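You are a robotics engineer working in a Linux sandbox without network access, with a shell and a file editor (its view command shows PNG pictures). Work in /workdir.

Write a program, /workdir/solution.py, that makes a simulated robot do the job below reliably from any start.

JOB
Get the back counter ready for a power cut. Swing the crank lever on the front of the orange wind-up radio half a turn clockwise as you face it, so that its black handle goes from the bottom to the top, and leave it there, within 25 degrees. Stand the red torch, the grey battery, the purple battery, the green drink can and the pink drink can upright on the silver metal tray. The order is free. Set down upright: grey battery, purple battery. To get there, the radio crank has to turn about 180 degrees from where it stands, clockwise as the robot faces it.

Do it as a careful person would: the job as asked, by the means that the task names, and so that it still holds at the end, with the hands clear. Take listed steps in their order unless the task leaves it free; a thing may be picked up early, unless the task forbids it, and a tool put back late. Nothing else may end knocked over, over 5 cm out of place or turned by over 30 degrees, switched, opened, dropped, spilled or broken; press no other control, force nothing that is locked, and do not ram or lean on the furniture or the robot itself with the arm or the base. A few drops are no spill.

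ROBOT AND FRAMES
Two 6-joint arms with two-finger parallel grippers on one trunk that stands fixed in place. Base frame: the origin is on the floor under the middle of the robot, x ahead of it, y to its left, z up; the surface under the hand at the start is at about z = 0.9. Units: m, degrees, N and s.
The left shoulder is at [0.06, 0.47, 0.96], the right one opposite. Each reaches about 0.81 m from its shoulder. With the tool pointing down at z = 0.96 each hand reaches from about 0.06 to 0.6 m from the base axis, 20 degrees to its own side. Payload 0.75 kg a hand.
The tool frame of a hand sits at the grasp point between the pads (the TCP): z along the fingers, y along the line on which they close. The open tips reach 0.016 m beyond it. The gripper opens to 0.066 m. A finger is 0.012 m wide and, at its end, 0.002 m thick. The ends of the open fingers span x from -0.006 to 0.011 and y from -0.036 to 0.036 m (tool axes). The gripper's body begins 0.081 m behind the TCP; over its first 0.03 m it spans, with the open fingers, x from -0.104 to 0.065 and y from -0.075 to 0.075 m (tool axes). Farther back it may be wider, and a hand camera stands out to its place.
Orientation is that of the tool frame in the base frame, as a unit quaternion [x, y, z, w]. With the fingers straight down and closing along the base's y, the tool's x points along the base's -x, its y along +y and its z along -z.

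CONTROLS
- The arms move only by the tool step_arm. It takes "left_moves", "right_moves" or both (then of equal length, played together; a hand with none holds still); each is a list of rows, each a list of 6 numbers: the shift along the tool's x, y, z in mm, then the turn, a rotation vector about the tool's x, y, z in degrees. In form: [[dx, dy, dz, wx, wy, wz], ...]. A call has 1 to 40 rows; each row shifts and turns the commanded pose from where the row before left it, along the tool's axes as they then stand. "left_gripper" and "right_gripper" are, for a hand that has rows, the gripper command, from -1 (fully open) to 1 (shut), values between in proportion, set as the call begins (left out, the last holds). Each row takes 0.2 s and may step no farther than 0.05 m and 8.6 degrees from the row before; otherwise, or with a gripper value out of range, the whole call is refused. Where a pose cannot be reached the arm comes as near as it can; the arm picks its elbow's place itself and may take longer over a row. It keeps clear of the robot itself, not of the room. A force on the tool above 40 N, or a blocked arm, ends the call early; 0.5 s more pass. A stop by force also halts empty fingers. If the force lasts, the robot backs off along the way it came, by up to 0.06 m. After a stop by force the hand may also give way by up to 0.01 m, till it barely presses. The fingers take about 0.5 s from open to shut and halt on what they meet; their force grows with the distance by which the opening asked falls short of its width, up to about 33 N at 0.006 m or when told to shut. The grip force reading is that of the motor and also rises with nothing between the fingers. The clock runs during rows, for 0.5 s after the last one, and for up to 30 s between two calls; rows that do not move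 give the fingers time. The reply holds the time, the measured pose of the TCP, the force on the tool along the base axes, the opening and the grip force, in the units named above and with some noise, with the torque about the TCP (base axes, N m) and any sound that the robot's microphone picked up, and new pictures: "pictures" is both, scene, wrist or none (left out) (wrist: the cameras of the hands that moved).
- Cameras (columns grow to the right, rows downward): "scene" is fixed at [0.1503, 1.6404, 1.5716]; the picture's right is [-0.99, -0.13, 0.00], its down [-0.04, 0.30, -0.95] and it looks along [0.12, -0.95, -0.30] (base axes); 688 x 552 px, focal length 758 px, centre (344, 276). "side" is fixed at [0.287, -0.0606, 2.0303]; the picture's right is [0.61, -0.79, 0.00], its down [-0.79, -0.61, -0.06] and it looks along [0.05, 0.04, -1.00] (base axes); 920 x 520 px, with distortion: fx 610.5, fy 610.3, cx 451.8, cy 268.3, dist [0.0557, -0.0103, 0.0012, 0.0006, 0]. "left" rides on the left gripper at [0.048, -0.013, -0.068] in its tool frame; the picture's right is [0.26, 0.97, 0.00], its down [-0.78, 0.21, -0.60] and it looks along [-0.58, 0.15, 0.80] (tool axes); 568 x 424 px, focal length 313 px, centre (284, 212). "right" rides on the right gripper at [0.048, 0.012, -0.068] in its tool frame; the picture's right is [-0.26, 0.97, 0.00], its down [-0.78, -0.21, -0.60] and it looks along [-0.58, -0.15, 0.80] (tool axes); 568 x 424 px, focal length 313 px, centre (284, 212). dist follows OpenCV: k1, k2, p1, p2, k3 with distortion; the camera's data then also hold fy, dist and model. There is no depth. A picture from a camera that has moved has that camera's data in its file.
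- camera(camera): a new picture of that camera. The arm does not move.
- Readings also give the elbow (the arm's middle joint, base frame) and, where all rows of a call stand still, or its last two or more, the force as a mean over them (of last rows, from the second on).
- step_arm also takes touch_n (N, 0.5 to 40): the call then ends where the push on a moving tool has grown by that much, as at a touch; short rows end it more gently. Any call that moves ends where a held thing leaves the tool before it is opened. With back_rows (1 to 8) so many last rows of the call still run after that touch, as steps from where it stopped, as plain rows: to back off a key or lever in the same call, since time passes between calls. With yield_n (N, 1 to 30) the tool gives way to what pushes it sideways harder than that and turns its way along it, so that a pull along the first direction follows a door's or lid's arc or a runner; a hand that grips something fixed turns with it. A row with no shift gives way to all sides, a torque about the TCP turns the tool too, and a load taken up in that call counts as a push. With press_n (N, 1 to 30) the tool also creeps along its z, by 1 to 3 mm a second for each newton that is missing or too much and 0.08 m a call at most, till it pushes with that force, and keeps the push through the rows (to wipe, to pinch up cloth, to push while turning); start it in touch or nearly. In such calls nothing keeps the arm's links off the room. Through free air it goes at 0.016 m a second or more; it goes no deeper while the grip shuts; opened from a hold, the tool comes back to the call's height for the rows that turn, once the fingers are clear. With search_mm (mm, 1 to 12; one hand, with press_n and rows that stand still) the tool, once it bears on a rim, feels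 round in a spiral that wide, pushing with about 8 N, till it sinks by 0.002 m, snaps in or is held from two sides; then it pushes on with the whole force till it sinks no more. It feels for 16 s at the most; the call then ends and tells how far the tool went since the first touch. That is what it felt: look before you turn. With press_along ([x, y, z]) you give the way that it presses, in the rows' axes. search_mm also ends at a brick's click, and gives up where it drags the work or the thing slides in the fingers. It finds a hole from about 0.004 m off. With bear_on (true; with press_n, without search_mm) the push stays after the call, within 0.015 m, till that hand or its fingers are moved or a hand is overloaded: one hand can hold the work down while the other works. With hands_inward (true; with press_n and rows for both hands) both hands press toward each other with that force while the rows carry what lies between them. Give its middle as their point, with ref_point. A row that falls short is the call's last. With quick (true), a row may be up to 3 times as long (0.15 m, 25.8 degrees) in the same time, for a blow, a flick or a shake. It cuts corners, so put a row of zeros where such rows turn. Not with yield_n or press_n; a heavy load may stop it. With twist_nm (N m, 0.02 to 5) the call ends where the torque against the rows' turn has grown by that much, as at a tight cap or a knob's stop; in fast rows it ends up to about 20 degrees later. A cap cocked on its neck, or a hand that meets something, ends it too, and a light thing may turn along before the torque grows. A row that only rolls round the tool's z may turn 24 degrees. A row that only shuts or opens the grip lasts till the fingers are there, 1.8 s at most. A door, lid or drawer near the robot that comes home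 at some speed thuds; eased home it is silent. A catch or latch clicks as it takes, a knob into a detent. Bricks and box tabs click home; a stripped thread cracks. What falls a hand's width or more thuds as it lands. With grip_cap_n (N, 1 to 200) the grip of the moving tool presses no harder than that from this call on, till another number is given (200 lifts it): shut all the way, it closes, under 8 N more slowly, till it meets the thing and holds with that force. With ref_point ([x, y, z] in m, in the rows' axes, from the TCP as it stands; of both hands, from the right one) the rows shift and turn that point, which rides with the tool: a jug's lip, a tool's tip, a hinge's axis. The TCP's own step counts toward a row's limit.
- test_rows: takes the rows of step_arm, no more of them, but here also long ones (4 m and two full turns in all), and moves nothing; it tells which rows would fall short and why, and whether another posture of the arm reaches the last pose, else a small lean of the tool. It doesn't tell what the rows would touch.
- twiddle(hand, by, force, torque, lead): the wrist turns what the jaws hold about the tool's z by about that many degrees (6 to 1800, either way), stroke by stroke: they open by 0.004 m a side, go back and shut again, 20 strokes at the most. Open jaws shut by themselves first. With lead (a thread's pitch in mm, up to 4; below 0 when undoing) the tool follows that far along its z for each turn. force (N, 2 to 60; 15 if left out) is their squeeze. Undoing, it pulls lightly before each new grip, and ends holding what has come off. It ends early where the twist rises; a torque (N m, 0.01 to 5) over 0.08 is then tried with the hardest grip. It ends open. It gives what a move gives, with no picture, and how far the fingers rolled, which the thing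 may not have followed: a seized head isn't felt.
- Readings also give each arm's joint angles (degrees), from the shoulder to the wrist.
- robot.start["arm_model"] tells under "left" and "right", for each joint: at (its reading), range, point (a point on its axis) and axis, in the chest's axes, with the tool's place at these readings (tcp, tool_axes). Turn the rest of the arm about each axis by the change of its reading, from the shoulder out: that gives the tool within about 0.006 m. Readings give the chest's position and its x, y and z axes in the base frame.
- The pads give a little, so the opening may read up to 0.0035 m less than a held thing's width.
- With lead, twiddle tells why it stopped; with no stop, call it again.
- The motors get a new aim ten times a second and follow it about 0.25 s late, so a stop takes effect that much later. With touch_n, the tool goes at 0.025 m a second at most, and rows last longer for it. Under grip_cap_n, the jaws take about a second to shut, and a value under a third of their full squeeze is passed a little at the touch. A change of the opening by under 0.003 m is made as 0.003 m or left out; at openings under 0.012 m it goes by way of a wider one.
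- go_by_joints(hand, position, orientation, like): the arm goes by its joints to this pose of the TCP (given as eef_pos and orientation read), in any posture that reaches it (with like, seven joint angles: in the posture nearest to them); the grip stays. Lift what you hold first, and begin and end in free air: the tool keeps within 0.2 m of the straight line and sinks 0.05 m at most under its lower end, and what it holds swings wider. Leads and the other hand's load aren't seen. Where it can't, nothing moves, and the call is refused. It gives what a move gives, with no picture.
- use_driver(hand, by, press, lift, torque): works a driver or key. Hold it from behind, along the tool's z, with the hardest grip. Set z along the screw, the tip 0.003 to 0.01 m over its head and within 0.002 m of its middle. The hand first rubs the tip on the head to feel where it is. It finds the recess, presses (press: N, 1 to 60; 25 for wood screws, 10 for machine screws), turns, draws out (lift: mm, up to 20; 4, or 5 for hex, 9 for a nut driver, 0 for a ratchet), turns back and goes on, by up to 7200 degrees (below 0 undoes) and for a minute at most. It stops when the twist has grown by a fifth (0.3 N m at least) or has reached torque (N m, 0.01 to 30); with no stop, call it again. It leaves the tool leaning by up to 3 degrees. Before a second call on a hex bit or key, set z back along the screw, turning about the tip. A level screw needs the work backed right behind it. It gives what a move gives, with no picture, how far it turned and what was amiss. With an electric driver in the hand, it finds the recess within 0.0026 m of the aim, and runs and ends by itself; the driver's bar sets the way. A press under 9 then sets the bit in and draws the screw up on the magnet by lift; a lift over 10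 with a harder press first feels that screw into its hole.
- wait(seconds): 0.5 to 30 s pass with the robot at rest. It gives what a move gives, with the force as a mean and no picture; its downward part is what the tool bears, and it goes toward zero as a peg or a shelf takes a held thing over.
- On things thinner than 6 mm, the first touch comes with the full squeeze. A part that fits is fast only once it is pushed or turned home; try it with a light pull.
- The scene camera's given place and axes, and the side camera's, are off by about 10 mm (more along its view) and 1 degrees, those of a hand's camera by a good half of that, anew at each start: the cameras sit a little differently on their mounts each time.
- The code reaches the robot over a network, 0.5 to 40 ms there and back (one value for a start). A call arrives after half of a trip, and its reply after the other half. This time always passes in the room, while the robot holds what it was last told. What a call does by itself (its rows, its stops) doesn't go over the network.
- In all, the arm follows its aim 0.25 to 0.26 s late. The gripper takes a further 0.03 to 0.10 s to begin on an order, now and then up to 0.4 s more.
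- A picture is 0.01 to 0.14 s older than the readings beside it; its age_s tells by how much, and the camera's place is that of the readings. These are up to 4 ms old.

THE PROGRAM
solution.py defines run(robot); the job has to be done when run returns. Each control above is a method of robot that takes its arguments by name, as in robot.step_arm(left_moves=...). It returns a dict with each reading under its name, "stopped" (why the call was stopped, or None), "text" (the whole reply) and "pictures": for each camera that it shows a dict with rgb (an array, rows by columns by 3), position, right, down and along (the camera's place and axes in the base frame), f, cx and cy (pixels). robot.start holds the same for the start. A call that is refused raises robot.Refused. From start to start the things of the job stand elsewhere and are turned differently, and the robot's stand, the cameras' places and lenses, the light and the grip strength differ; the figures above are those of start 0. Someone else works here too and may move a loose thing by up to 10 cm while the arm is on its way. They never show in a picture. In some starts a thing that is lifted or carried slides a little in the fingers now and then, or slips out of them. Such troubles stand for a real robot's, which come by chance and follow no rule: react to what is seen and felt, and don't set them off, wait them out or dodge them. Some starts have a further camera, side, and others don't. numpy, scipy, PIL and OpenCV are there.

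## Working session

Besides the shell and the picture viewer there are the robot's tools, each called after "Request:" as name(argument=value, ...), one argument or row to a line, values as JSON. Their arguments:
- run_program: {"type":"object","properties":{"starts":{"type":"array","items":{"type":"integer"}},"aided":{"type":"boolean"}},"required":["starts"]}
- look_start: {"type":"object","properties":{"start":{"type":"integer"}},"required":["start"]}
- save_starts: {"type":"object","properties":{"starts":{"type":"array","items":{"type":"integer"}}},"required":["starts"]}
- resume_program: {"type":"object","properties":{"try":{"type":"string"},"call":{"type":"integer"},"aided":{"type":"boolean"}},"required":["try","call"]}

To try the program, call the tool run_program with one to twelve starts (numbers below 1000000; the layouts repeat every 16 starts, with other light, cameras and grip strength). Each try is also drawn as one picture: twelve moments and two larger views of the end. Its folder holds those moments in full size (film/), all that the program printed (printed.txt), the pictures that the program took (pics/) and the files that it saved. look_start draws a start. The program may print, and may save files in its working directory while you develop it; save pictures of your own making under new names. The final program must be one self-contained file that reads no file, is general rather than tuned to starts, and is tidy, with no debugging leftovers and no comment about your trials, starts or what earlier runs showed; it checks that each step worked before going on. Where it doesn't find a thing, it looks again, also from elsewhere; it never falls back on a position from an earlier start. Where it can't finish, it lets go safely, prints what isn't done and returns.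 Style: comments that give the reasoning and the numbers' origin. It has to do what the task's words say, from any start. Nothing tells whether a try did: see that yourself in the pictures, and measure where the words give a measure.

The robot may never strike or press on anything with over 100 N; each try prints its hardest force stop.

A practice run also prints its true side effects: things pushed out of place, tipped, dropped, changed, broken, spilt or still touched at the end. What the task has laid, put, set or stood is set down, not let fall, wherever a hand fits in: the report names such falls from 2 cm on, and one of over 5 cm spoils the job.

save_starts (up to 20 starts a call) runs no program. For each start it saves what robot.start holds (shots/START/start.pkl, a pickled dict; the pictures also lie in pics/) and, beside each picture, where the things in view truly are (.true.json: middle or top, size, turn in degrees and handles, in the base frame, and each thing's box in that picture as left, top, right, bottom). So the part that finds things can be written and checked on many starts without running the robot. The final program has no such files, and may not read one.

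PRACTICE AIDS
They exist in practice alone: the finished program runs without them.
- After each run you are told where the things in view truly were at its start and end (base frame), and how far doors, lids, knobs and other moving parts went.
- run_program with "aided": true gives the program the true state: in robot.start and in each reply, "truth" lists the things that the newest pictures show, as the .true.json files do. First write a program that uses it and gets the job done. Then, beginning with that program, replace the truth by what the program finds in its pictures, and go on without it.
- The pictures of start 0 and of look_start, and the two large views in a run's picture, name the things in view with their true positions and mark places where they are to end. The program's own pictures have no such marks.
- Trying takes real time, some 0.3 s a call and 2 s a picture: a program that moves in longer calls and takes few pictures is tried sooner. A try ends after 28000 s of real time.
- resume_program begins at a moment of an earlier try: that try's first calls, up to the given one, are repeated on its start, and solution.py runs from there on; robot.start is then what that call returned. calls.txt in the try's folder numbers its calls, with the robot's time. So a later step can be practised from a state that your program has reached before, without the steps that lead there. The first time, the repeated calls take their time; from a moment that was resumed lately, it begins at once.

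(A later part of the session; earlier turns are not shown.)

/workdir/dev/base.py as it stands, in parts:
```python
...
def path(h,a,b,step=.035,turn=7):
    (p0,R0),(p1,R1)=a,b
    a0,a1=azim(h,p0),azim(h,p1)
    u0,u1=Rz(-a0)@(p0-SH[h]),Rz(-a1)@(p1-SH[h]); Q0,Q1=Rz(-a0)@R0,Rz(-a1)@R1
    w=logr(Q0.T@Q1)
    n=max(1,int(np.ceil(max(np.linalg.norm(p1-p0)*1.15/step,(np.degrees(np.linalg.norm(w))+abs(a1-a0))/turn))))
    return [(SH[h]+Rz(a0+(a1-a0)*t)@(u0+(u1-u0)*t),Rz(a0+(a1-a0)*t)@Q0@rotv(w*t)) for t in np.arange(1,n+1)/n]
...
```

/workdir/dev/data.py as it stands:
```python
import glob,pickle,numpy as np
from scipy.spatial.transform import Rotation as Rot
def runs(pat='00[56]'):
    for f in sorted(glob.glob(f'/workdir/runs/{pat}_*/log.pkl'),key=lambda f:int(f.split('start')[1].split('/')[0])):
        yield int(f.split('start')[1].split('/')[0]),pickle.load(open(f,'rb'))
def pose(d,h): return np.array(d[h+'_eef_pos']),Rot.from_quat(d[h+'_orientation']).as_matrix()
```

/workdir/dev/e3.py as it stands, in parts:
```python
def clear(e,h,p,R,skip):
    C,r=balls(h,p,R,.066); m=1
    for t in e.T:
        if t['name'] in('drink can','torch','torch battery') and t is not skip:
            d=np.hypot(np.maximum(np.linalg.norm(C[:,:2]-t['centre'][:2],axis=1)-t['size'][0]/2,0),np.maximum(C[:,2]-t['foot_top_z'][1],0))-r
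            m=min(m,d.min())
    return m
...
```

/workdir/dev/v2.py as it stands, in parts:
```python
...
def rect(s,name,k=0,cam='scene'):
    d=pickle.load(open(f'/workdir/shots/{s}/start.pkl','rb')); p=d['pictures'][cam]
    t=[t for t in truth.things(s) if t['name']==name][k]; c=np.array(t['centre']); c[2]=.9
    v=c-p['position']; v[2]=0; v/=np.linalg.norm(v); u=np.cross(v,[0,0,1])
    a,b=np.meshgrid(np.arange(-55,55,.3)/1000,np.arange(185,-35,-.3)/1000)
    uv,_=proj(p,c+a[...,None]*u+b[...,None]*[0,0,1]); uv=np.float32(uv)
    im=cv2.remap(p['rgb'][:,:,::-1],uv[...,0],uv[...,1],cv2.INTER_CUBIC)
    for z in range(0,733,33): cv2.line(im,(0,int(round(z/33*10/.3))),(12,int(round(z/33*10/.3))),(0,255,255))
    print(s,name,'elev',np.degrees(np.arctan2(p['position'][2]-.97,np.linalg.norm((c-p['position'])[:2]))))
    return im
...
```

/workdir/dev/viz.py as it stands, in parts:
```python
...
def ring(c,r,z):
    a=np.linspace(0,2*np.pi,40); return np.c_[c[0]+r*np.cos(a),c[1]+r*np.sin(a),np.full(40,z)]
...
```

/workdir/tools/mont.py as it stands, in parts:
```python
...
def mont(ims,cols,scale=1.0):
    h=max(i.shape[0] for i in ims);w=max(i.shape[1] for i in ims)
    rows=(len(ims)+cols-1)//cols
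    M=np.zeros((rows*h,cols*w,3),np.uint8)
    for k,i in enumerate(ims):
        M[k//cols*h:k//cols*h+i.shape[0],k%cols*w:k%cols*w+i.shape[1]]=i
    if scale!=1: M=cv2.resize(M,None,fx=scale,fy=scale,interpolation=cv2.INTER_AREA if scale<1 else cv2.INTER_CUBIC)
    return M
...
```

```bash
mkdir -p /workdir/src && cd /workdir && cat > dev/vis0.py <<'EOF'
import numpy as np, cv2
from base import rotv
TOP=.9
BINS=12
def edge_maps(rgb):
    x=np.log(cv2.GaussianBlur(rgb.astype(np.float32),(0,0),.9)+14)
    c=cv2.GaussianBlur(np.dstack([x[...,0]-x[...,1],x[...,1]-x[...,2]]),(0,0),.9)
    ch=np.dstack([x.mean(2),1.5*c])
    gx=cv2.Sobel(ch,cv2.CV_32F,1,0,scale=1/8); gy=cv2.Sobel(ch,cv2.CV_32F,0,1,scale=1/8)
    xx,yy,xy=(gx*gx).sum(2),(gy*gy).sum(2),(gx*gy).sum(2)
    e=xx+yy+1e-9
    ridge=(e/cv2.dilate(e,np.ones((3,3),np.uint8)))**2*e/(e+.03**2)
    A=np.arange(BINS)*2*np.pi/BINS
    return np.array([ridge*np.clip(((xx-yy)*np.float32(np.cos(a))+2*xy*np.float32(np.sin(a)))/e,0,1)**4 for a in A])
def widen(m,r):
    k=cv2.getStructuringElement(cv2.MORPH_ELLIPSE,(2*r+1,2*r+1))
    return np.array([cv2.GaussianBlur(cv2.dilate(x,k),(0,0),.6+r*.5) for x in m])
def finger_outline(width):
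    w=width/2
    P=np.array([[.0147,w+.0206,-.0285],[.0055,w+.0015,.016],[-.0043,w,.016],[-.0195,w+.004,-.0285]])
    return [P,P*[1,-1,1]]
class View:
    def __init__(s,pic,tcp=None,Rt=None,mount=np.zeros(3),width=.066):
        s.rgb=pic['rgb']; s.f=pic['f']; s.c=np.array([pic['cx'],pic['cy']])
        s.R=np.array([pic['right'],pic['down'],pic['along']]).T; s.t=np.array(pic['position'])+Rt@mount
        s.tcp=tcp; s.Rt=Rt
        s.H,s.W=s.rgb.shape[:2]
        m=edge_maps(s.rgb)
        s.edges=[widen(m,0)*1.4,widen(m,2)]
        free=np.ones((s.H,s.W),np.uint8)
        for P in finger_outline(width):
            u=s.project(tcp+P@Rt.T)
            far=[u[1]+(u[0]-u[1])*4,u[1],u[2],u[2]+(u[3]-u[2])*4]
            cv2.fillPoly(free,[np.int32(far)],0)
        free=cv2.erode(free,np.ones((7,7),np.uint8)); free[[0,1,-2,-1]]=0; free[:,[0,1,-2,-1]]=0
        s.free=free
    def project(s,X):
        Y=(X-s.t)@s.R
        return Y[...,:2]/np.maximum(Y[...,2:],.005)*s.f+s.c
    def pixel(s,u):
        return np.clip(u[...,1],0,s.H-1).astype(int),np.clip(u[...,0],0,s.W-1).astype(int)
    def edge_score(s,X,dX,w,level):
        u=s.project(X); d=s.project(X+dX*.01)-u
        w=w*np.sqrt(np.hypot(d[...,0],d[...,1]))
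        b=np.round(np.arctan2(d[...,0],-d[...,1])*BINS/np.pi).astype(int)%BINS
        i,j=s.pixel(u); seen=w*s.free[i,j]
        tot=w.sum(-1)+1e-9
        return (seen*s.edges[level][b,i,j]).sum(-1)/tot,seen.sum(-1)/tot
class Solid:
    def __init__(s,sides,rings,head=None):
        S=[]
        for r0,z0,r1,z1,n in sides:
            for t in (np.arange(n)+.5)/n: S.append((r0+(r1-r0)*t,z0+(z1-z0)*t,(r1-r0)/(z1-z0),(z1-z0)/n))
        s.side=np.array(S); s.head=head
        s.ring=np.array([(r,z,a,face,2*np.pi*r/n,w) for r,z,face,n,w in rings for a in (np.arange(n)+.5)*2*np.pi/n])
        s.height=max(z for _,z,*_ in rings)
    def frame(s,eye,foot,axis):
        v=eye-foot; cz=(v*axis).sum(-1,keepdims=True); u=v-cz*axis; D=np.linalg.norm(u,axis=-1,keepdims=True)+1e-9; u=u/D
        return np.stack([u,np.cross(axis,u),axis],-2),D,cz
    def unblocked(s,P,D,cz):
        if not s.head: return 1.
        r,z=s.head; t=(z-P[...,2])/(cz-P[...,2]+1e-9)
        return ~((t>.002)&(t<1)&(np.hypot(P[...,0]+(D-P[...,0])*t,P[...,1]*(1-t))<r))
    def outline(s,eye,foot,axis):
        F,D,cz=s.frame(eye,foot,axis)
        r,z,k,dz=s.side.T; c=(r+k*(cz-z))/D; ok=abs(c)<.98; c=np.clip(c,-1,1); q=np.sqrt(1-c*c); z=z+0*c
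        P=[np.stack([r*c,m*r*q,z],-1) for m in(1,-1)]; T=[np.stack([k*c,m*k*q,1+0*c],-1)*dz[:,None] for m in(1,-1)]; W=[ok,ok]
        r,z,a,face,ds,w=s.ring.T
        P.append(np.stack([r*np.cos(a),r*np.sin(a),z],-1)+0*D[...,None]); T.append(np.stack([-np.sin(a)*ds,np.cos(a)*ds,0*a],-1)+0*D[...,None])
        W.append(w*((np.cos(a)*D>r)|(face*(cz-z)>0)))
        P,T,W=np.concatenate(P,1),np.concatenate(T,1),np.concatenate(W,1)
        return foot[:,None]+P@F,T@F,W*s.unblocked(P,D,cz)
CAN=Solid([(.029,.008,.029,.118,22),(.029,.118,.0243,.131,3)],[(.029,.008,-1,32,.7),(.029,.118,0,32,.7),(.0243,.134,1,32,1)])
TORCH=Solid([(.018,0,.018,.012,2),(.0163,.012,.0163,.07,10),(.0158,.07,.0158,.107,7),(.0158,.107,.0255,.128,5),(.0255,.128,.0267,.15,4)],[(.018,0,-1,20,1),(.0267,.138,-1,32,1),(.0267,.15,1,32,.7)],head=(.0267,.138))
CELL=Solid([(.0165,0,.0165,.0585,14)],[(.0165,0,-1,28,1),(.0165,.0585,1,28,1)])
rng=np.random.default_rng(0)
def search(score,x0,sigma,rounds=10,n=160):
    x=np.array(x0,float); L=np.diag(sigma); best=(-9,x)
    for k in range(rounds):
        X=x+rng.normal(size=(n,len(x)))@L.T; X[0]=best[1]
        v=score(X); o=np.argsort(-v)[:n//8]; best=(v[o[0]],X[o[0]])
        d=X[o]-x; x=X[o].mean(0)
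        L=np.linalg.cholesky(.5*d.T@d/len(o)+.25*L@L.T)
    return best
def fit_mount(pics,tcp,Rt):
    pic=dict(pics[-1],rgb=np.percentile([p['rgb'] for p in pics],75,axis=0))
    v=View(pic,tcp,Rt); v.free[:]=1; v.free[[0,-1]]=0; v.free[:,[0,-1]]=0
    X=[];T=[]
    for P in finger_outline(.066):
        for a,b,n in((P[1],P[1]+.6*(P[0]-P[1]),20),(P[1],P[2],10),(P[2],P[2]+.8*(P[3]-P[2]),20)):
            X+=[a+(b-a)*t for t in(np.arange(n)+.5)/n]; T+=[(b-a)/n]*n
    X=np.array(X);T=np.array(T)
    g=pic['rgb'].max(2).astype(np.float32); dark=1/(1+(g/100)**6)
    u=v.project(tcp+X@Rt.T); d=v.project(tcp+(X+T)@Rt.T)-u; nrm=d[:,::-1]*[1,-1]/np.linalg.norm(d,axis=1)[:,None]; nrm[50:]*=-1
    def sc(M,blur,off):
        u=v.project(tcp+(X-M[:,None])@Rt.T)
        return (blur[v.pixel(u-off*nrm)]-blur[v.pixel(u+off*nrm)]).mean(1)
    x=np.zeros(3)
    for sig,off,sg in((12,12,.006),(4,4,.002),(1.5,1.5,.0006)):
        b=cv2.GaussianBlur(dark,(0,0),sig)
        val,x=search(lambda M:sc(M,b,off),x,[sg]*3,8)
    return val,x
EOF
cat > dev/t1.py <<'EOF'
import sys; sys.path.insert(0,'/workdir/dev')
from data import *; from vis0 import *
old=pickle.load(open('dev/mounts.pkl','rb')); out={}
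for s,log in runs():
    for h in('left','right'):
        L=[d for d in log if h in d['pictures'] and d['tag'] in('start','survey')]
        v,x=fit_mount([d['pictures'][h] for d in L],*pose(L[-1],h)); out[s,h]=x
        print(s,h,round(v,2),(x*1000).round(1),((old[s,h][:3]-[0,0,.0035])*1000).round(1),np.degrees(old[s,h][3:]).round(1))
pickle.dump(out,open('dev/mounts3.pkl','wb'))
print(np.mean(list(out.values()),0),np.std(list(out.values()),0))
EOF
time python dev/t1.py
```

```text
1 left 0.23 [0.6 0.9 3.3] [-0.6 -1.4  4.8] [-0.   0.2 -0.6]
1 right 0.15 [10.7 20.3  4.3] [ 4.1 -2.   1.5] [ 0.9  0.4 -0.5]
2 left 0.15 [  0.3 -23.1   2. ] [-4.4  1.7  0.2] [ 0.2 -0.2  0.2]
2 right 0.13 [ 17.4 -22.   -4.9] [ 6.5  2.7 -5.5] [-0.2 -0.2  0. ]
3 left 0.25 [-2.9 -0.4 -1.2] [-3.7 -2.4 -0.3] [-0.1  0.3 -0.5]
3 right 0.15 [-1.1 20.2  5.7] [-7.5 -5.   9.8] [ 0.8 -0.1 -0.1]
5 left 0.13 [13.3  1.4 -0.9] [ 8.2 -5.1 -0.1] [ 0.5  0.7 -0.3]
5 right 0.13 [ 17.  -18.2  -5.2] [2.  1.8 6.1] [-0.2 -0.   0.3]
6 left 0.22 [-1.2 -1.3 -2.9] [-1.2 -2.8 -1.2] [ 0.1 -0.3 -0.2]
6 right 0.14 [ 0.8 -0.2 -2.6] [-1.6  3.1 -0.7] [-0.1  0.4 -0.2]
7 left 0.26 [-2.9  1.6  2.9] [-2.6 -0.2  3.8] [ 0.6 -0.4 -0.8]
7 right 0.15 [ 8.9 18.4  3.5] [ 3.8 -1.4 -3.8] [-0.4  0.4  0.4]
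8 left 0.13 [-6.4 -0.5 10. ] [-7.7 -4.  10.6] [-0.2 -0.3  0.2]
8 right 0.14 [ 5.  -2.7  2.5] [2.2 1.9 3.2] [-0.5 -0.3 -0.5]
9 left 0.25 [-17.9   1.5   7.4] [ -0.5   2.2 -15.5] [-0.4 -2.  -4.2]
9 right 0.14 [ 6.1  0.1 -2.6] [ 2.4  7.5 -3.7] [ 0.   0.3 -0.3]
10 left 0.15 [  4.5 -24.7   7.6] [-0.6 -1.4  3.3] [-0.5 -0.1  0.4]
10 right 0.21 [-2.  -3.1  2.6] [-1.5 -5.2  3.5] [-0.1 -0.4 -0.5]
11 left 0.16 [  4.1 -20.2  12. ] [-1.7  2.4  5.7] [-0.2  0.  -0.7]
11 right 0.15 [-4.9 14.  10. ] [-3.3  1.  -4.2] [ 0.3  0.1 -0.3]
12 left 0.13 [12.4 22.3 -7.8] [-5.4 -0.8 14.2] [ 0.1 -0.1  0.2]
12 right 0.18 [ 1.1 -0.4 -7.3] [ 0.9  0.7 -6.1] [-0.2 -0.2  0. ]
13 left 0.15 [ 10.3 -13.8  -0.3] [ 4.5  6.1 -6.2] [-0.3  0.4 -0.4]
13 right 0.15 [ 8.4 20.7  5. ] [ 3.9  0.7 -2.6] [-0.1  0.3  0.1]
14 left 0.19 [-2.1 -2.6  4.7] [-2.7 -4.   6.1] [ 0.1 -0.3 -0.2]
14 right 0.14 [-4.9 11.9 10.1] [-4.  -1.4 -3.1] [-0.   0.3 -0.1]
15 left 0.13 [ 4.1 -7.1 -3.7] [  2.1 -10.2  -3.7] [ 0.4  0.1 -0.1]
15 right 0.15 [ 5.  16.9  4.6] [ 0.2 -4.7 -2.3] [-0.  -0.2  0.5]
16 left 0.14 [6.1 5.8 1.2] [ 2.9 -1.9 -0.4] [ 0.   0.5 -0.2]
16 right 0.18 [ 1.6  1.4 -0.8] [1.3 2.  0.3] [-0.4 -0.1  0. ]
20 left 0.15 [  4.4 -21.3   4.1] [ 2.2 -2.3 -7.2] [-0.2  0.4 -0.2]
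20 right 0.23 [ -0.3   3.1 -10.3] [-0.9  4.4 -8.5] [-0.2 -0.2  0.2]
[ 2.98973129e-03 -4.08492779e-05  1.64981407e-03] [0.00718119 0.0135206  0.00549561]
real	0m4.242s
user	0m4.158s
sys	0m0.269s
```

```bash
cd /workdir && sed -i 's/nrm\[50:\]\*=-1/nrm[:50]*=-1/' dev/vis0.py && time python dev/t1.py
```

```text
1 left 0.26 [ 4.6  0.4 31.9] [-0.6 -1.4  4.8] [-0.   0.2 -0.6]
1 right 0.26 [ 7.5 -2.5 22.3] [ 4.1 -2.   1.5] [ 0.9  0.4 -0.5]
2 left 0.29 [ 0.2  2.  29.7] [-4.4  1.7  0.2] [ 0.2 -0.2  0.2]
2 right 0.28 [11.2  1.3 27.2] [ 6.5  2.7 -5.5] [-0.2 -0.2  0. ]
3 left 0.29 [ 1.4 -1.  27. ] [-3.7 -2.4 -0.3] [-0.1  0.3 -0.5]
3 right 0.27 [-5.9 -6.  19.8] [-7.5 -5.   9.8] [ 0.8 -0.1 -0.1]
5 left 0.31 [ 8.5 -5.4 -2.1] [ 8.2 -5.1 -0.1] [ 0.5  0.7 -0.3]
5 right 0.27 [ 6.1  1.  27.6] [2.  1.8 6.1] [-0.2 -0.   0.3]
6 left 0.29 [ 3.1 -1.5 27. ] [-1.2 -2.8 -1.2] [ 0.1 -0.3 -0.2]
6 right 0.29 [ 2.7  2.4 27. ] [-1.6  3.1 -0.7] [-0.1  0.4 -0.2]
7 left 0.25 [ 1.7  1.1 30.9] [-2.6 -0.2  3.8] [ 0.6 -0.4 -0.8]
7 right 0.27 [ 9.2 -2.4 29.4] [ 3.8 -1.4 -3.8] [-0.4  0.4  0.4]
8 left 0.16 [12.2  3.1 -0.6] [-7.7 -4.  10.6] [-0.2 -0.3  0.2]
8 right 0.25 [ 6.1  1.9 30.4] [2.2 1.9 3.2] [-0.5 -0.3 -0.5]
9 left 0.29 [-12.7  -0.2  33. ] [ -0.5   2.2 -15.5] [-0.4 -2.  -4.2]
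9 right 0.3 [ 6.6  6.7 24.3] [ 2.4  7.5 -3.7] [ 0.   0.3 -0.3]
10 left 0.27 [ 4.  -0.7 30.1] [-0.6 -1.4  3.3] [-0.5 -0.1  0.4]
10 right 0.28 [ 1.4 -5.  23.3] [-1.5 -5.2  3.5] [-0.1 -0.4 -0.5]
11 left 0.28 [ 1.6  4.  25.1] [-1.7  2.4  5.7] [-0.2  0.  -0.7]
11 right 0.3 [ 1.8  0.4 25.5] [-3.3  1.  -4.2] [ 0.3  0.1 -0.3]
12 left 0.16 [ 3.8  2.1 26.3] [-5.4 -0.8 14.2] [ 0.1 -0.1  0.2]
12 right 0.3 [ 5.9 -0.3 26.3] [ 0.9  0.7 -6.1] [-0.2 -0.2  0. ]
13 left 0.29 [ 9.5  7.1 26.5] [ 4.5  6.1 -6.2] [-0.3  0.4 -0.4]
13 right 0.29 [ 8.6 -0.2 26.3] [ 3.9  0.7 -2.6] [-0.1  0.3  0.1]
14 left 0.26 [ 2.1 -2.7 32. ] [-2.7 -4.   6.1] [ 0.1 -0.3 -0.2]
14 right 0.3 [ 1.8 -2.1 28.9] [-4.  -1.4 -3.1] [-0.   0.3 -0.1]
15 left 0.29 [ 6.7 -9.2 23.6] [  2.1 -10.2  -3.7] [ 0.4  0.1 -0.1]
15 right 0.29 [ 5.3 -6.1 27.8] [ 0.2 -4.7 -2.3] [-0.  -0.2  0.5]
16 left 0.27 [ 7.6 -0.5 29.6] [ 2.9 -1.9 -0.4] [ 0.   0.5 -0.2]
16 right 0.27 [ 5.6  1.4 28.2] [1.3 2.  0.3] [-0.4 -0.1  0. ]
20 left 0.3 [ 7.1 -0.7 25. ] [ 2.2 -2.3 -7.2] [-0.2  0.4 -0.2]
20 right 0.31 [ 4.4  3.1 23. ] [-0.9  4.4 -8.5] [-0.2 -0.2  0.2]
[ 0.00436134 -0.00025739  0.02537675] [0.00471552 0.00350612 0.0075144 ]
real	0m4.547s
user	0m4.395s
sys	0m0.289s
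```

```bash
cd /workdir && python - <<'EOF'
s=open('dev/vis0.py').read()
s=s.replace("((P[1],P[1]+.6*(P[0]-P[1]),20),","((P[1]+.6*(P[0]-P[1]),P[1],20),")
open('dev/vis0.py','w').write(s)
EOF
python dev/t1.py | head -3;  sed -i 's/nrm\[:50\]\*=-1/nrm[50:]*=-1/' dev/vis0.py; python dev/t1.py
```

```text
1 left 0.57 [ 0.2 -0.3  4.2] [-0.6 -1.4  4.8] [-0.   0.2 -0.6]
1 right 0.5 [ 4.6 -2.3  1.5] [ 4.1 -2.   1.5] [ 0.9  0.4 -0.5]
2 left 0.62 [-5.   1.2 -0.3] [-4.4  1.7  0.2] [ 0.2 -0.2  0.2]
1 left 0.01 [-16.5   1.4   1.5] [-0.6 -1.4  4.8] [-0.   0.2 -0.6]
1 right 0.06 [ 29.6  82.9 -28.2] [ 4.1 -2.   1.5] [ 0.9  0.4 -0.5]
2 left 0.02 [ 22.1  -0.7 -15.4] [-4.4  1.7  0.2] [ 0.2 -0.2  0.2]
2 right 0.03 [-18.1  -3.2  16.4] [ 6.5  2.7 -5.5] [-0.2 -0.2  0. ]
3 left 0.02 [27.3 -5.4  1.9] [-3.7 -2.4 -0.3] [-0.1  0.3 -0.5]
3 right 0.02 [21.3 -2.2 -9.1] [-7.5 -5.   9.8] [ 0.8 -0.1 -0.1]
5 left 0.02 [-13.2  -1.1  19.9] [ 8.2 -5.1 -0.1] [ 0.5  0.7 -0.3]
5 right 0.02 [-16.    0.5  -5.6] [2.  1.8 6.1] [-0.2 -0.   0.3]
6 left 0.01 [14.5  8.5  7.3] [-1.2 -2.8 -1.2] [ 0.1 -0.3 -0.2]
6 right 0.01 [13.9 -7.4  0.6] [-1.6  3.1 -0.7] [-0.1  0.4 -0.2]
7 left 0.02 [30.3  1.4  5.7] [-2.6 -0.2  3.8] [ 0.6 -0.4 -0.8]
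7 right 0.02 [-15.6   0.5 -14.1] [ 3.8 -1.4 -3.8] [-0.4  0.4  0.4]
8 left 0.02 [ 20.6  -8.3 -16. ] [-7.7 -4.  10.6] [-0.2 -0.3  0.2]
8 right 0.05 [-33.2  25.5 -13.7] [2.2 1.9 3.2] [-0.5 -0.3 -0.5]
9 left 0.02 [  7.9  -6.5 -22.1] [ -0.5   2.2 -15.5] [-0.4 -2.  -4.2]
9 right 0.03 [-15.1   8.1   6.7] [ 2.4  7.5 -3.7] [ 0.   0.3 -0.3]
10 left 0.01 [-26.7   1.2 -11.7] [-0.6 -1.4  3.3] [-0.5 -0.1  0.4]
10 right 0.02 [  0.6  24.2 -47.3] [-1.5 -5.2  3.5] [-0.1 -0.4 -0.5]
11 left 0.05 [-20.6   3.5 -13.6] [-1.7  2.4  5.7] [-0.2  0.  -0.7]
11 right 0.02 [ 17.7 -10.7  19.6] [-3.3  1.  -4.2] [ 0.3  0.1 -0.3]
12 left 0.02 [22.4 -6.5 -2.4] [-5.4 -0.8 14.2] [ 0.1 -0.1  0.2]
12 right 0.03 [-20.   -5.1  19.4] [ 0.9  0.7 -6.1] [-0.2 -0.2  0. ]
13 left 0.09 [ 26.6 -79.1 -54.5] [ 4.5  6.1 -6.2] [-0.3  0.4 -0.4]
13 right 0.03 [-13.5   0.3  11.2] [ 3.9  0.7 -2.6] [-0.1  0.3  0.1]
14 left 0.01 [10.9  5.6 15.9] [-2.7 -4.   6.1] [ 0.1 -0.3 -0.2]
14 right 0.13 [36.7 60.7 13.3] [-4.  -1.4 -3.1] [-0.   0.3 -0.1]
15 left 0.02 [-0.5 18.7  8.9] [  2.1 -10.2  -3.7] [ 0.4  0.1 -0.1]
15 right 0.05 [-6.7 60.6 -2. ] [ 0.2 -4.7 -2.3] [-0.  -0.2  0.5]
16 left 0.02 [-18.3   0.4  -9.4] [ 2.9 -1.9 -0.4] [ 0.   0.5 -0.2]
16 right 0.03 [-16.6   2.4  10.6] [1.3 2.  0.3] [-0.4 -0.1  0. ]
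20 left 0.03 [-17.9   1.5   9. ] [ 2.2 -2.3 -7.2] [-0.2  0.4 -0.2]
20 right 0.06 [ 43.8 -41.1   4.9] [-0.9  4.4 -8.5] [-0.2 -0.2  0.2]
[ 0.00243155  0.00407901 -0.00288441] [0.02121145 0.02727988 0.01772967]
```

```bash
cd /workdir && sed -i 's/nrm\[50:\]\*=-1/nrm[:50]*=-1/' dev/vis0.py; python dev/t1.py; cat > dev/v7.py <<'EOF'
import sys; sys.path.insert(0,'/workdir/dev')
from data import *; from vis0 import *; from viz import mont
M=pickle.load(open('dev/mounts3.pkl','rb')); ims=[]
for s,log in runs():
    for h in('left','right'):
        if (s,h) not in((9,'left'),(12,'left'),(8,'left'),(3,'right'),(15,'left'),(5,'left')): continue
        L=[d for d in log if h in d['pictures'] and d['tag'] in('start','survey')]
        im=np.percentile([d['pictures'][h]['rgb'] for d in L],75,axis=0).astype(np.uint8)[:,:,::-1].copy()
        p,R=pose(L[-1],h); v=View(L[-1]['pictures'][h],p,R,M[s,h])
        for P in finger_outline(.066): cv2.polylines(im,[np.int32(v.project(p+P@R.T)*16-8)],False,(0,255,0),1,cv2.LINE_AA,4)
        ims.append(im)
cv2.imwrite('view/a.png',mont(ims,3,.8))
EOF
python dev/v7.py
```

```text
1 left 0.57 [ 0.2 -0.3  4.2] [-0.6 -1.4  4.8] [-0.   0.2 -0.6]
1 right 0.5 [ 4.6 -2.3  1.5] [ 4.1 -2.   1.5] [ 0.9  0.4 -0.5]
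2 left 0.62 [-5.   1.2 -0.3] [-4.4  1.7  0.2] [ 0.2 -0.2  0.2]
2 right 0.63 [ 6.2  2.5 -6.7] [ 6.5  2.7 -5.5] [-0.2 -0.2  0. ]
3 left 0.57 [-3.2 -1.8 -0.9] [-3.7 -2.4 -0.3] [-0.1  0.3 -0.5]
3 right 0.54 [-8.  -5.9  9.2] [-7.5 -5.   9.8] [ 0.8 -0.1 -0.1]
5 left 0.58 [ 9.  -5.2  0.1] [ 8.2 -5.1 -0.1] [ 0.5  0.7 -0.3]
5 right 0.6 [2.7 1.8 5.7] [2.  1.8 6.1] [-0.2 -0.   0.3]
6 left 0.6 [-1.6 -2.5 -2.1] [-1.2 -2.8 -1.2] [ 0.1 -0.3 -0.2]
6 right 0.59 [-1.5  3.5 -1.3] [-1.6  3.1 -0.7] [-0.1  0.4 -0.2]
7 left 0.47 [-3.2  0.1  2.8] [-2.6 -0.2  3.8] [ 0.6 -0.4 -0.8]
7 right 0.55 [ 4.6 -1.4 -3.5] [ 3.8 -1.4 -3.8] [-0.4  0.4  0.4]
8 left 0.61 [-8.  -4.2  9.9] [-7.7 -4.  10.6] [-0.2 -0.3  0.2]
8 right 0.59 [1.8 3.1 2.7] [2.2 1.9 3.2] [-0.5 -0.3 -0.5]
9 left 0.52 [-18.1  -0.9   7.6] [ -0.5   2.2 -15.5] [-0.4 -2.  -4.2]
9 right 0.59 [ 2.6  8.1 -3.9] [ 2.4  7.5 -3.7] [ 0.   0.3 -0.3]
10 left 0.57 [-0.4 -1.3  2.8] [-0.6 -1.4  3.3] [-0.5 -0.1  0.4]
10 right 0.58 [-1.9 -4.5  2.2] [-1.5 -5.2  3.5] [-0.1 -0.4 -0.5]
11 left 0.56 [-1.6  3.7  5. ] [-1.7  2.4  5.7] [-0.2  0.  -0.7]
11 right 0.58 [-3.2  1.2 -4.2] [-3.3  1.  -4.2] [ 0.3  0.1 -0.3]
12 left 0.58 [-5.8 -1.1 13.8] [-5.4 -0.8 14.2] [ 0.1 -0.1  0.2]
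12 right 0.6 [ 0.7  0.9 -7.1] [ 0.9  0.7 -6.1] [-0.2 -0.2  0. ]
13 left 0.58 [ 5.1  6.9 -6.6] [ 4.5  6.1 -6.2] [-0.3  0.4 -0.4]
13 right 0.58 [ 4.5  0.7 -3. ] [ 3.9  0.7 -2.6] [-0.1  0.3  0.1]
14 left 0.59 [-2.4 -3.8  5.2] [-2.7 -4.   6.1] [ 0.1 -0.3 -0.2]
14 right 0.59 [-3.4 -1.2 -4.1] [-4.  -1.4 -3.1] [-0.   0.3 -0.1]
15 left 0.57 [  2.5 -10.8  -4. ] [  2.1 -10.2  -3.7] [ 0.4  0.1 -0.1]
15 right 0.58 [ 0.5 -5.4 -3.2] [ 0.2 -4.7 -2.3] [-0.  -0.2  0.5]
16 left 0.61 [ 3.4 -1.5 -0.3] [ 2.9 -1.9 -0.4] [ 0.   0.5 -0.2]
16 right 0.61 [ 1.2  2.6 -0.6] [1.3 2.  0.3] [-0.4 -0.1  0. ]
20 left 0.59 [ 2.6 -1.7 -7.9] [ 2.2 -2.3 -7.2] [-0.2  0.4 -0.2]
20 right 0.56 [-0.8  4.6 -9.6] [-0.9  4.4 -8.5] [-0.2 -0.2  0.2]
[-0.00048989 -0.00046928  0.00011506] [0.00505845 0.0038295  0.00548865]
```

View /workdir/view/a.png

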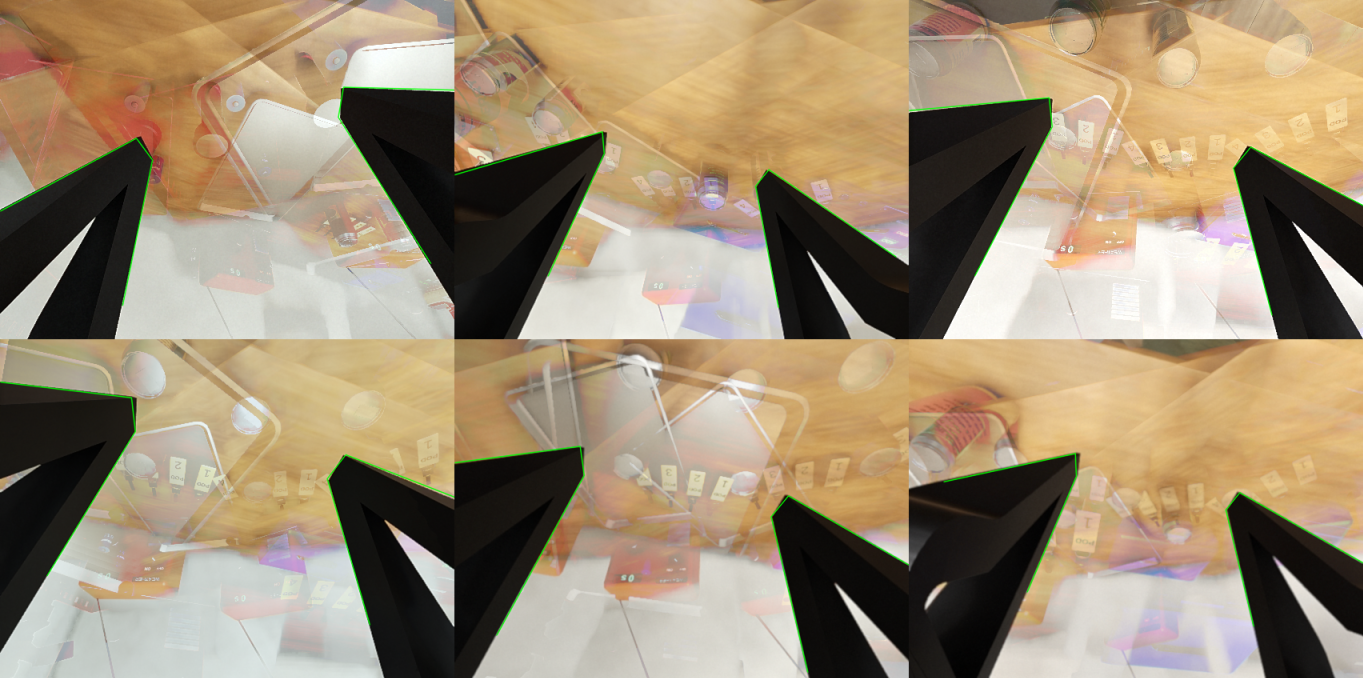

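```bash
cd /workdir && cat >> dev/vis0.py <<'EOF'
UP=np.array([0,0,1.])
def poses(v,shape,Q):
    "Q: x,y,log range,tilt x,tilt y -> apparent foot, axis, true foot"
    mid=np.c_[Q[:,:2],np.full(len(Q),TOP+shape.height/2)]
    mid=v.t+(mid-v.t)*np.exp(Q[:,2:3])
    axis=np.c_[Q[:,3:5],np.sqrt(np.maximum(1-(Q[:,3:5]**2).sum(1),.01))]
    foot=mid-axis*shape.height/2
    w=np.cross(axis,UP); d=foot-v.tcp
    return foot,axis,foot+np.cross(w,d)+.5*np.cross(w,np.cross(w,d))
def fit_edges(v,shape,xy,reach=.03):
    def sc(Q,level,k=.004):
        foot,axis,true=poses(v,shape,Q)
        e,seen=v.edge_score(*shape.outline(v.t,foot,axis),level)
        return e+.25*(1-seen)-k*((Q[:,3:5]**2).sum(1)/.05**2+((true[:,2]-TOP)/.007)**2)
    g=np.arange(-reach,reach,.003); G=np.array([(xy[0]+a,xy[1]+b,0,0,0) for a in g for b in g])
    x=G[sc(G,1).argmax()]
    _,x=search(lambda Q:sc(Q,1),x,[.003,.003,.04,.04,.04],6)
    val,x=search(lambda Q:sc(Q,0),x,[.0015,.0015,.02,.02,.02],8)
    return val,x
def draw_solid(im,v,shape,foot,axis,col=(0,255,0)):
    X,T,w=shape.outline(v.t,foot[None],axis[None])
    for x,t,k in zip(X[0],T[0],w[0]):
        if k>0: cv2.line(im,tuple(np.int32(v.project(x-t*.3)*16-8)),tuple(np.int32(v.project(x+t*.3)*16-8)),col,1,cv2.LINE_AA,4)
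EOF
cat > dev/t2.py <<'EOF'
import sys; sys.path.insert(0,'/workdir/dev')
from data import *; from vis0 import *; from viz import mont
M=pickle.load(open('dev/mounts3.pkl','rb')); out=[]
SHAPE={'drink can':CAN,'torch':TORCH,'torch battery':CELL}
for s,log in runs():
    ims=[]
    for k,d in enumerate(log):
      for h in('left','right'):
        if h not in d['pictures']: continue
        p,R=pose(d,h); v=View(d['pictures'][h],p,R,M[s,h]); im=v.rgb[:,:,::-1].copy()
        for t in d['truth']:
            if t['name'] not in SHAPE or t['tilt']>2: continue
            sh=SHAPE[t['name']]; c=np.array(t['centre']); foot=np.array([[c[0],c[1],TOP]])
            if (c-v.t)@v.R[:,2]<.03 or np.linalg.norm(c-v.t)>.6: continue
            if v.edge_score(*sh.outline(v.t,foot,UP[None]),0)[1][0]<.6: continue
            val,x=fit_edges(v,sh,c,.012+.075*np.linalg.norm(c-v.t))
            f,a,tr=[z[0] for z in poses(v,sh,x[None])]
            draw_solid(im,v,sh,f,a); cv2.putText(im,'%.2f'%val,tuple(np.int32(v.project(f))),0,.5,(255,255,0),1)
            out.append(dict(s=s,k=k,h=h,tag=d['tag'],name=t['name'],c=c,val=val,x=x,foot=f,axis=a,true=tr,tcp=p,R=R,dist=np.linalg.norm(c-v.t)))
        ims.append(im)
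    cv2.imwrite(f'view/fit{s}.png',mont(ims,5,.66)); print(s,len(out),flush=True)
pickle.dump(out,open('dev/fits.pkl','wb'))
EOF
time python dev/t2.py
```

```text
1 40
2 72
3 108
5 145
6 184
7 219
8 256
9 294
10 329
11 367
12 402
13 436
14 470
15 508
16 544
20 585
real	0m46.653s
user	0m46.646s
sys	0m0.279s
```

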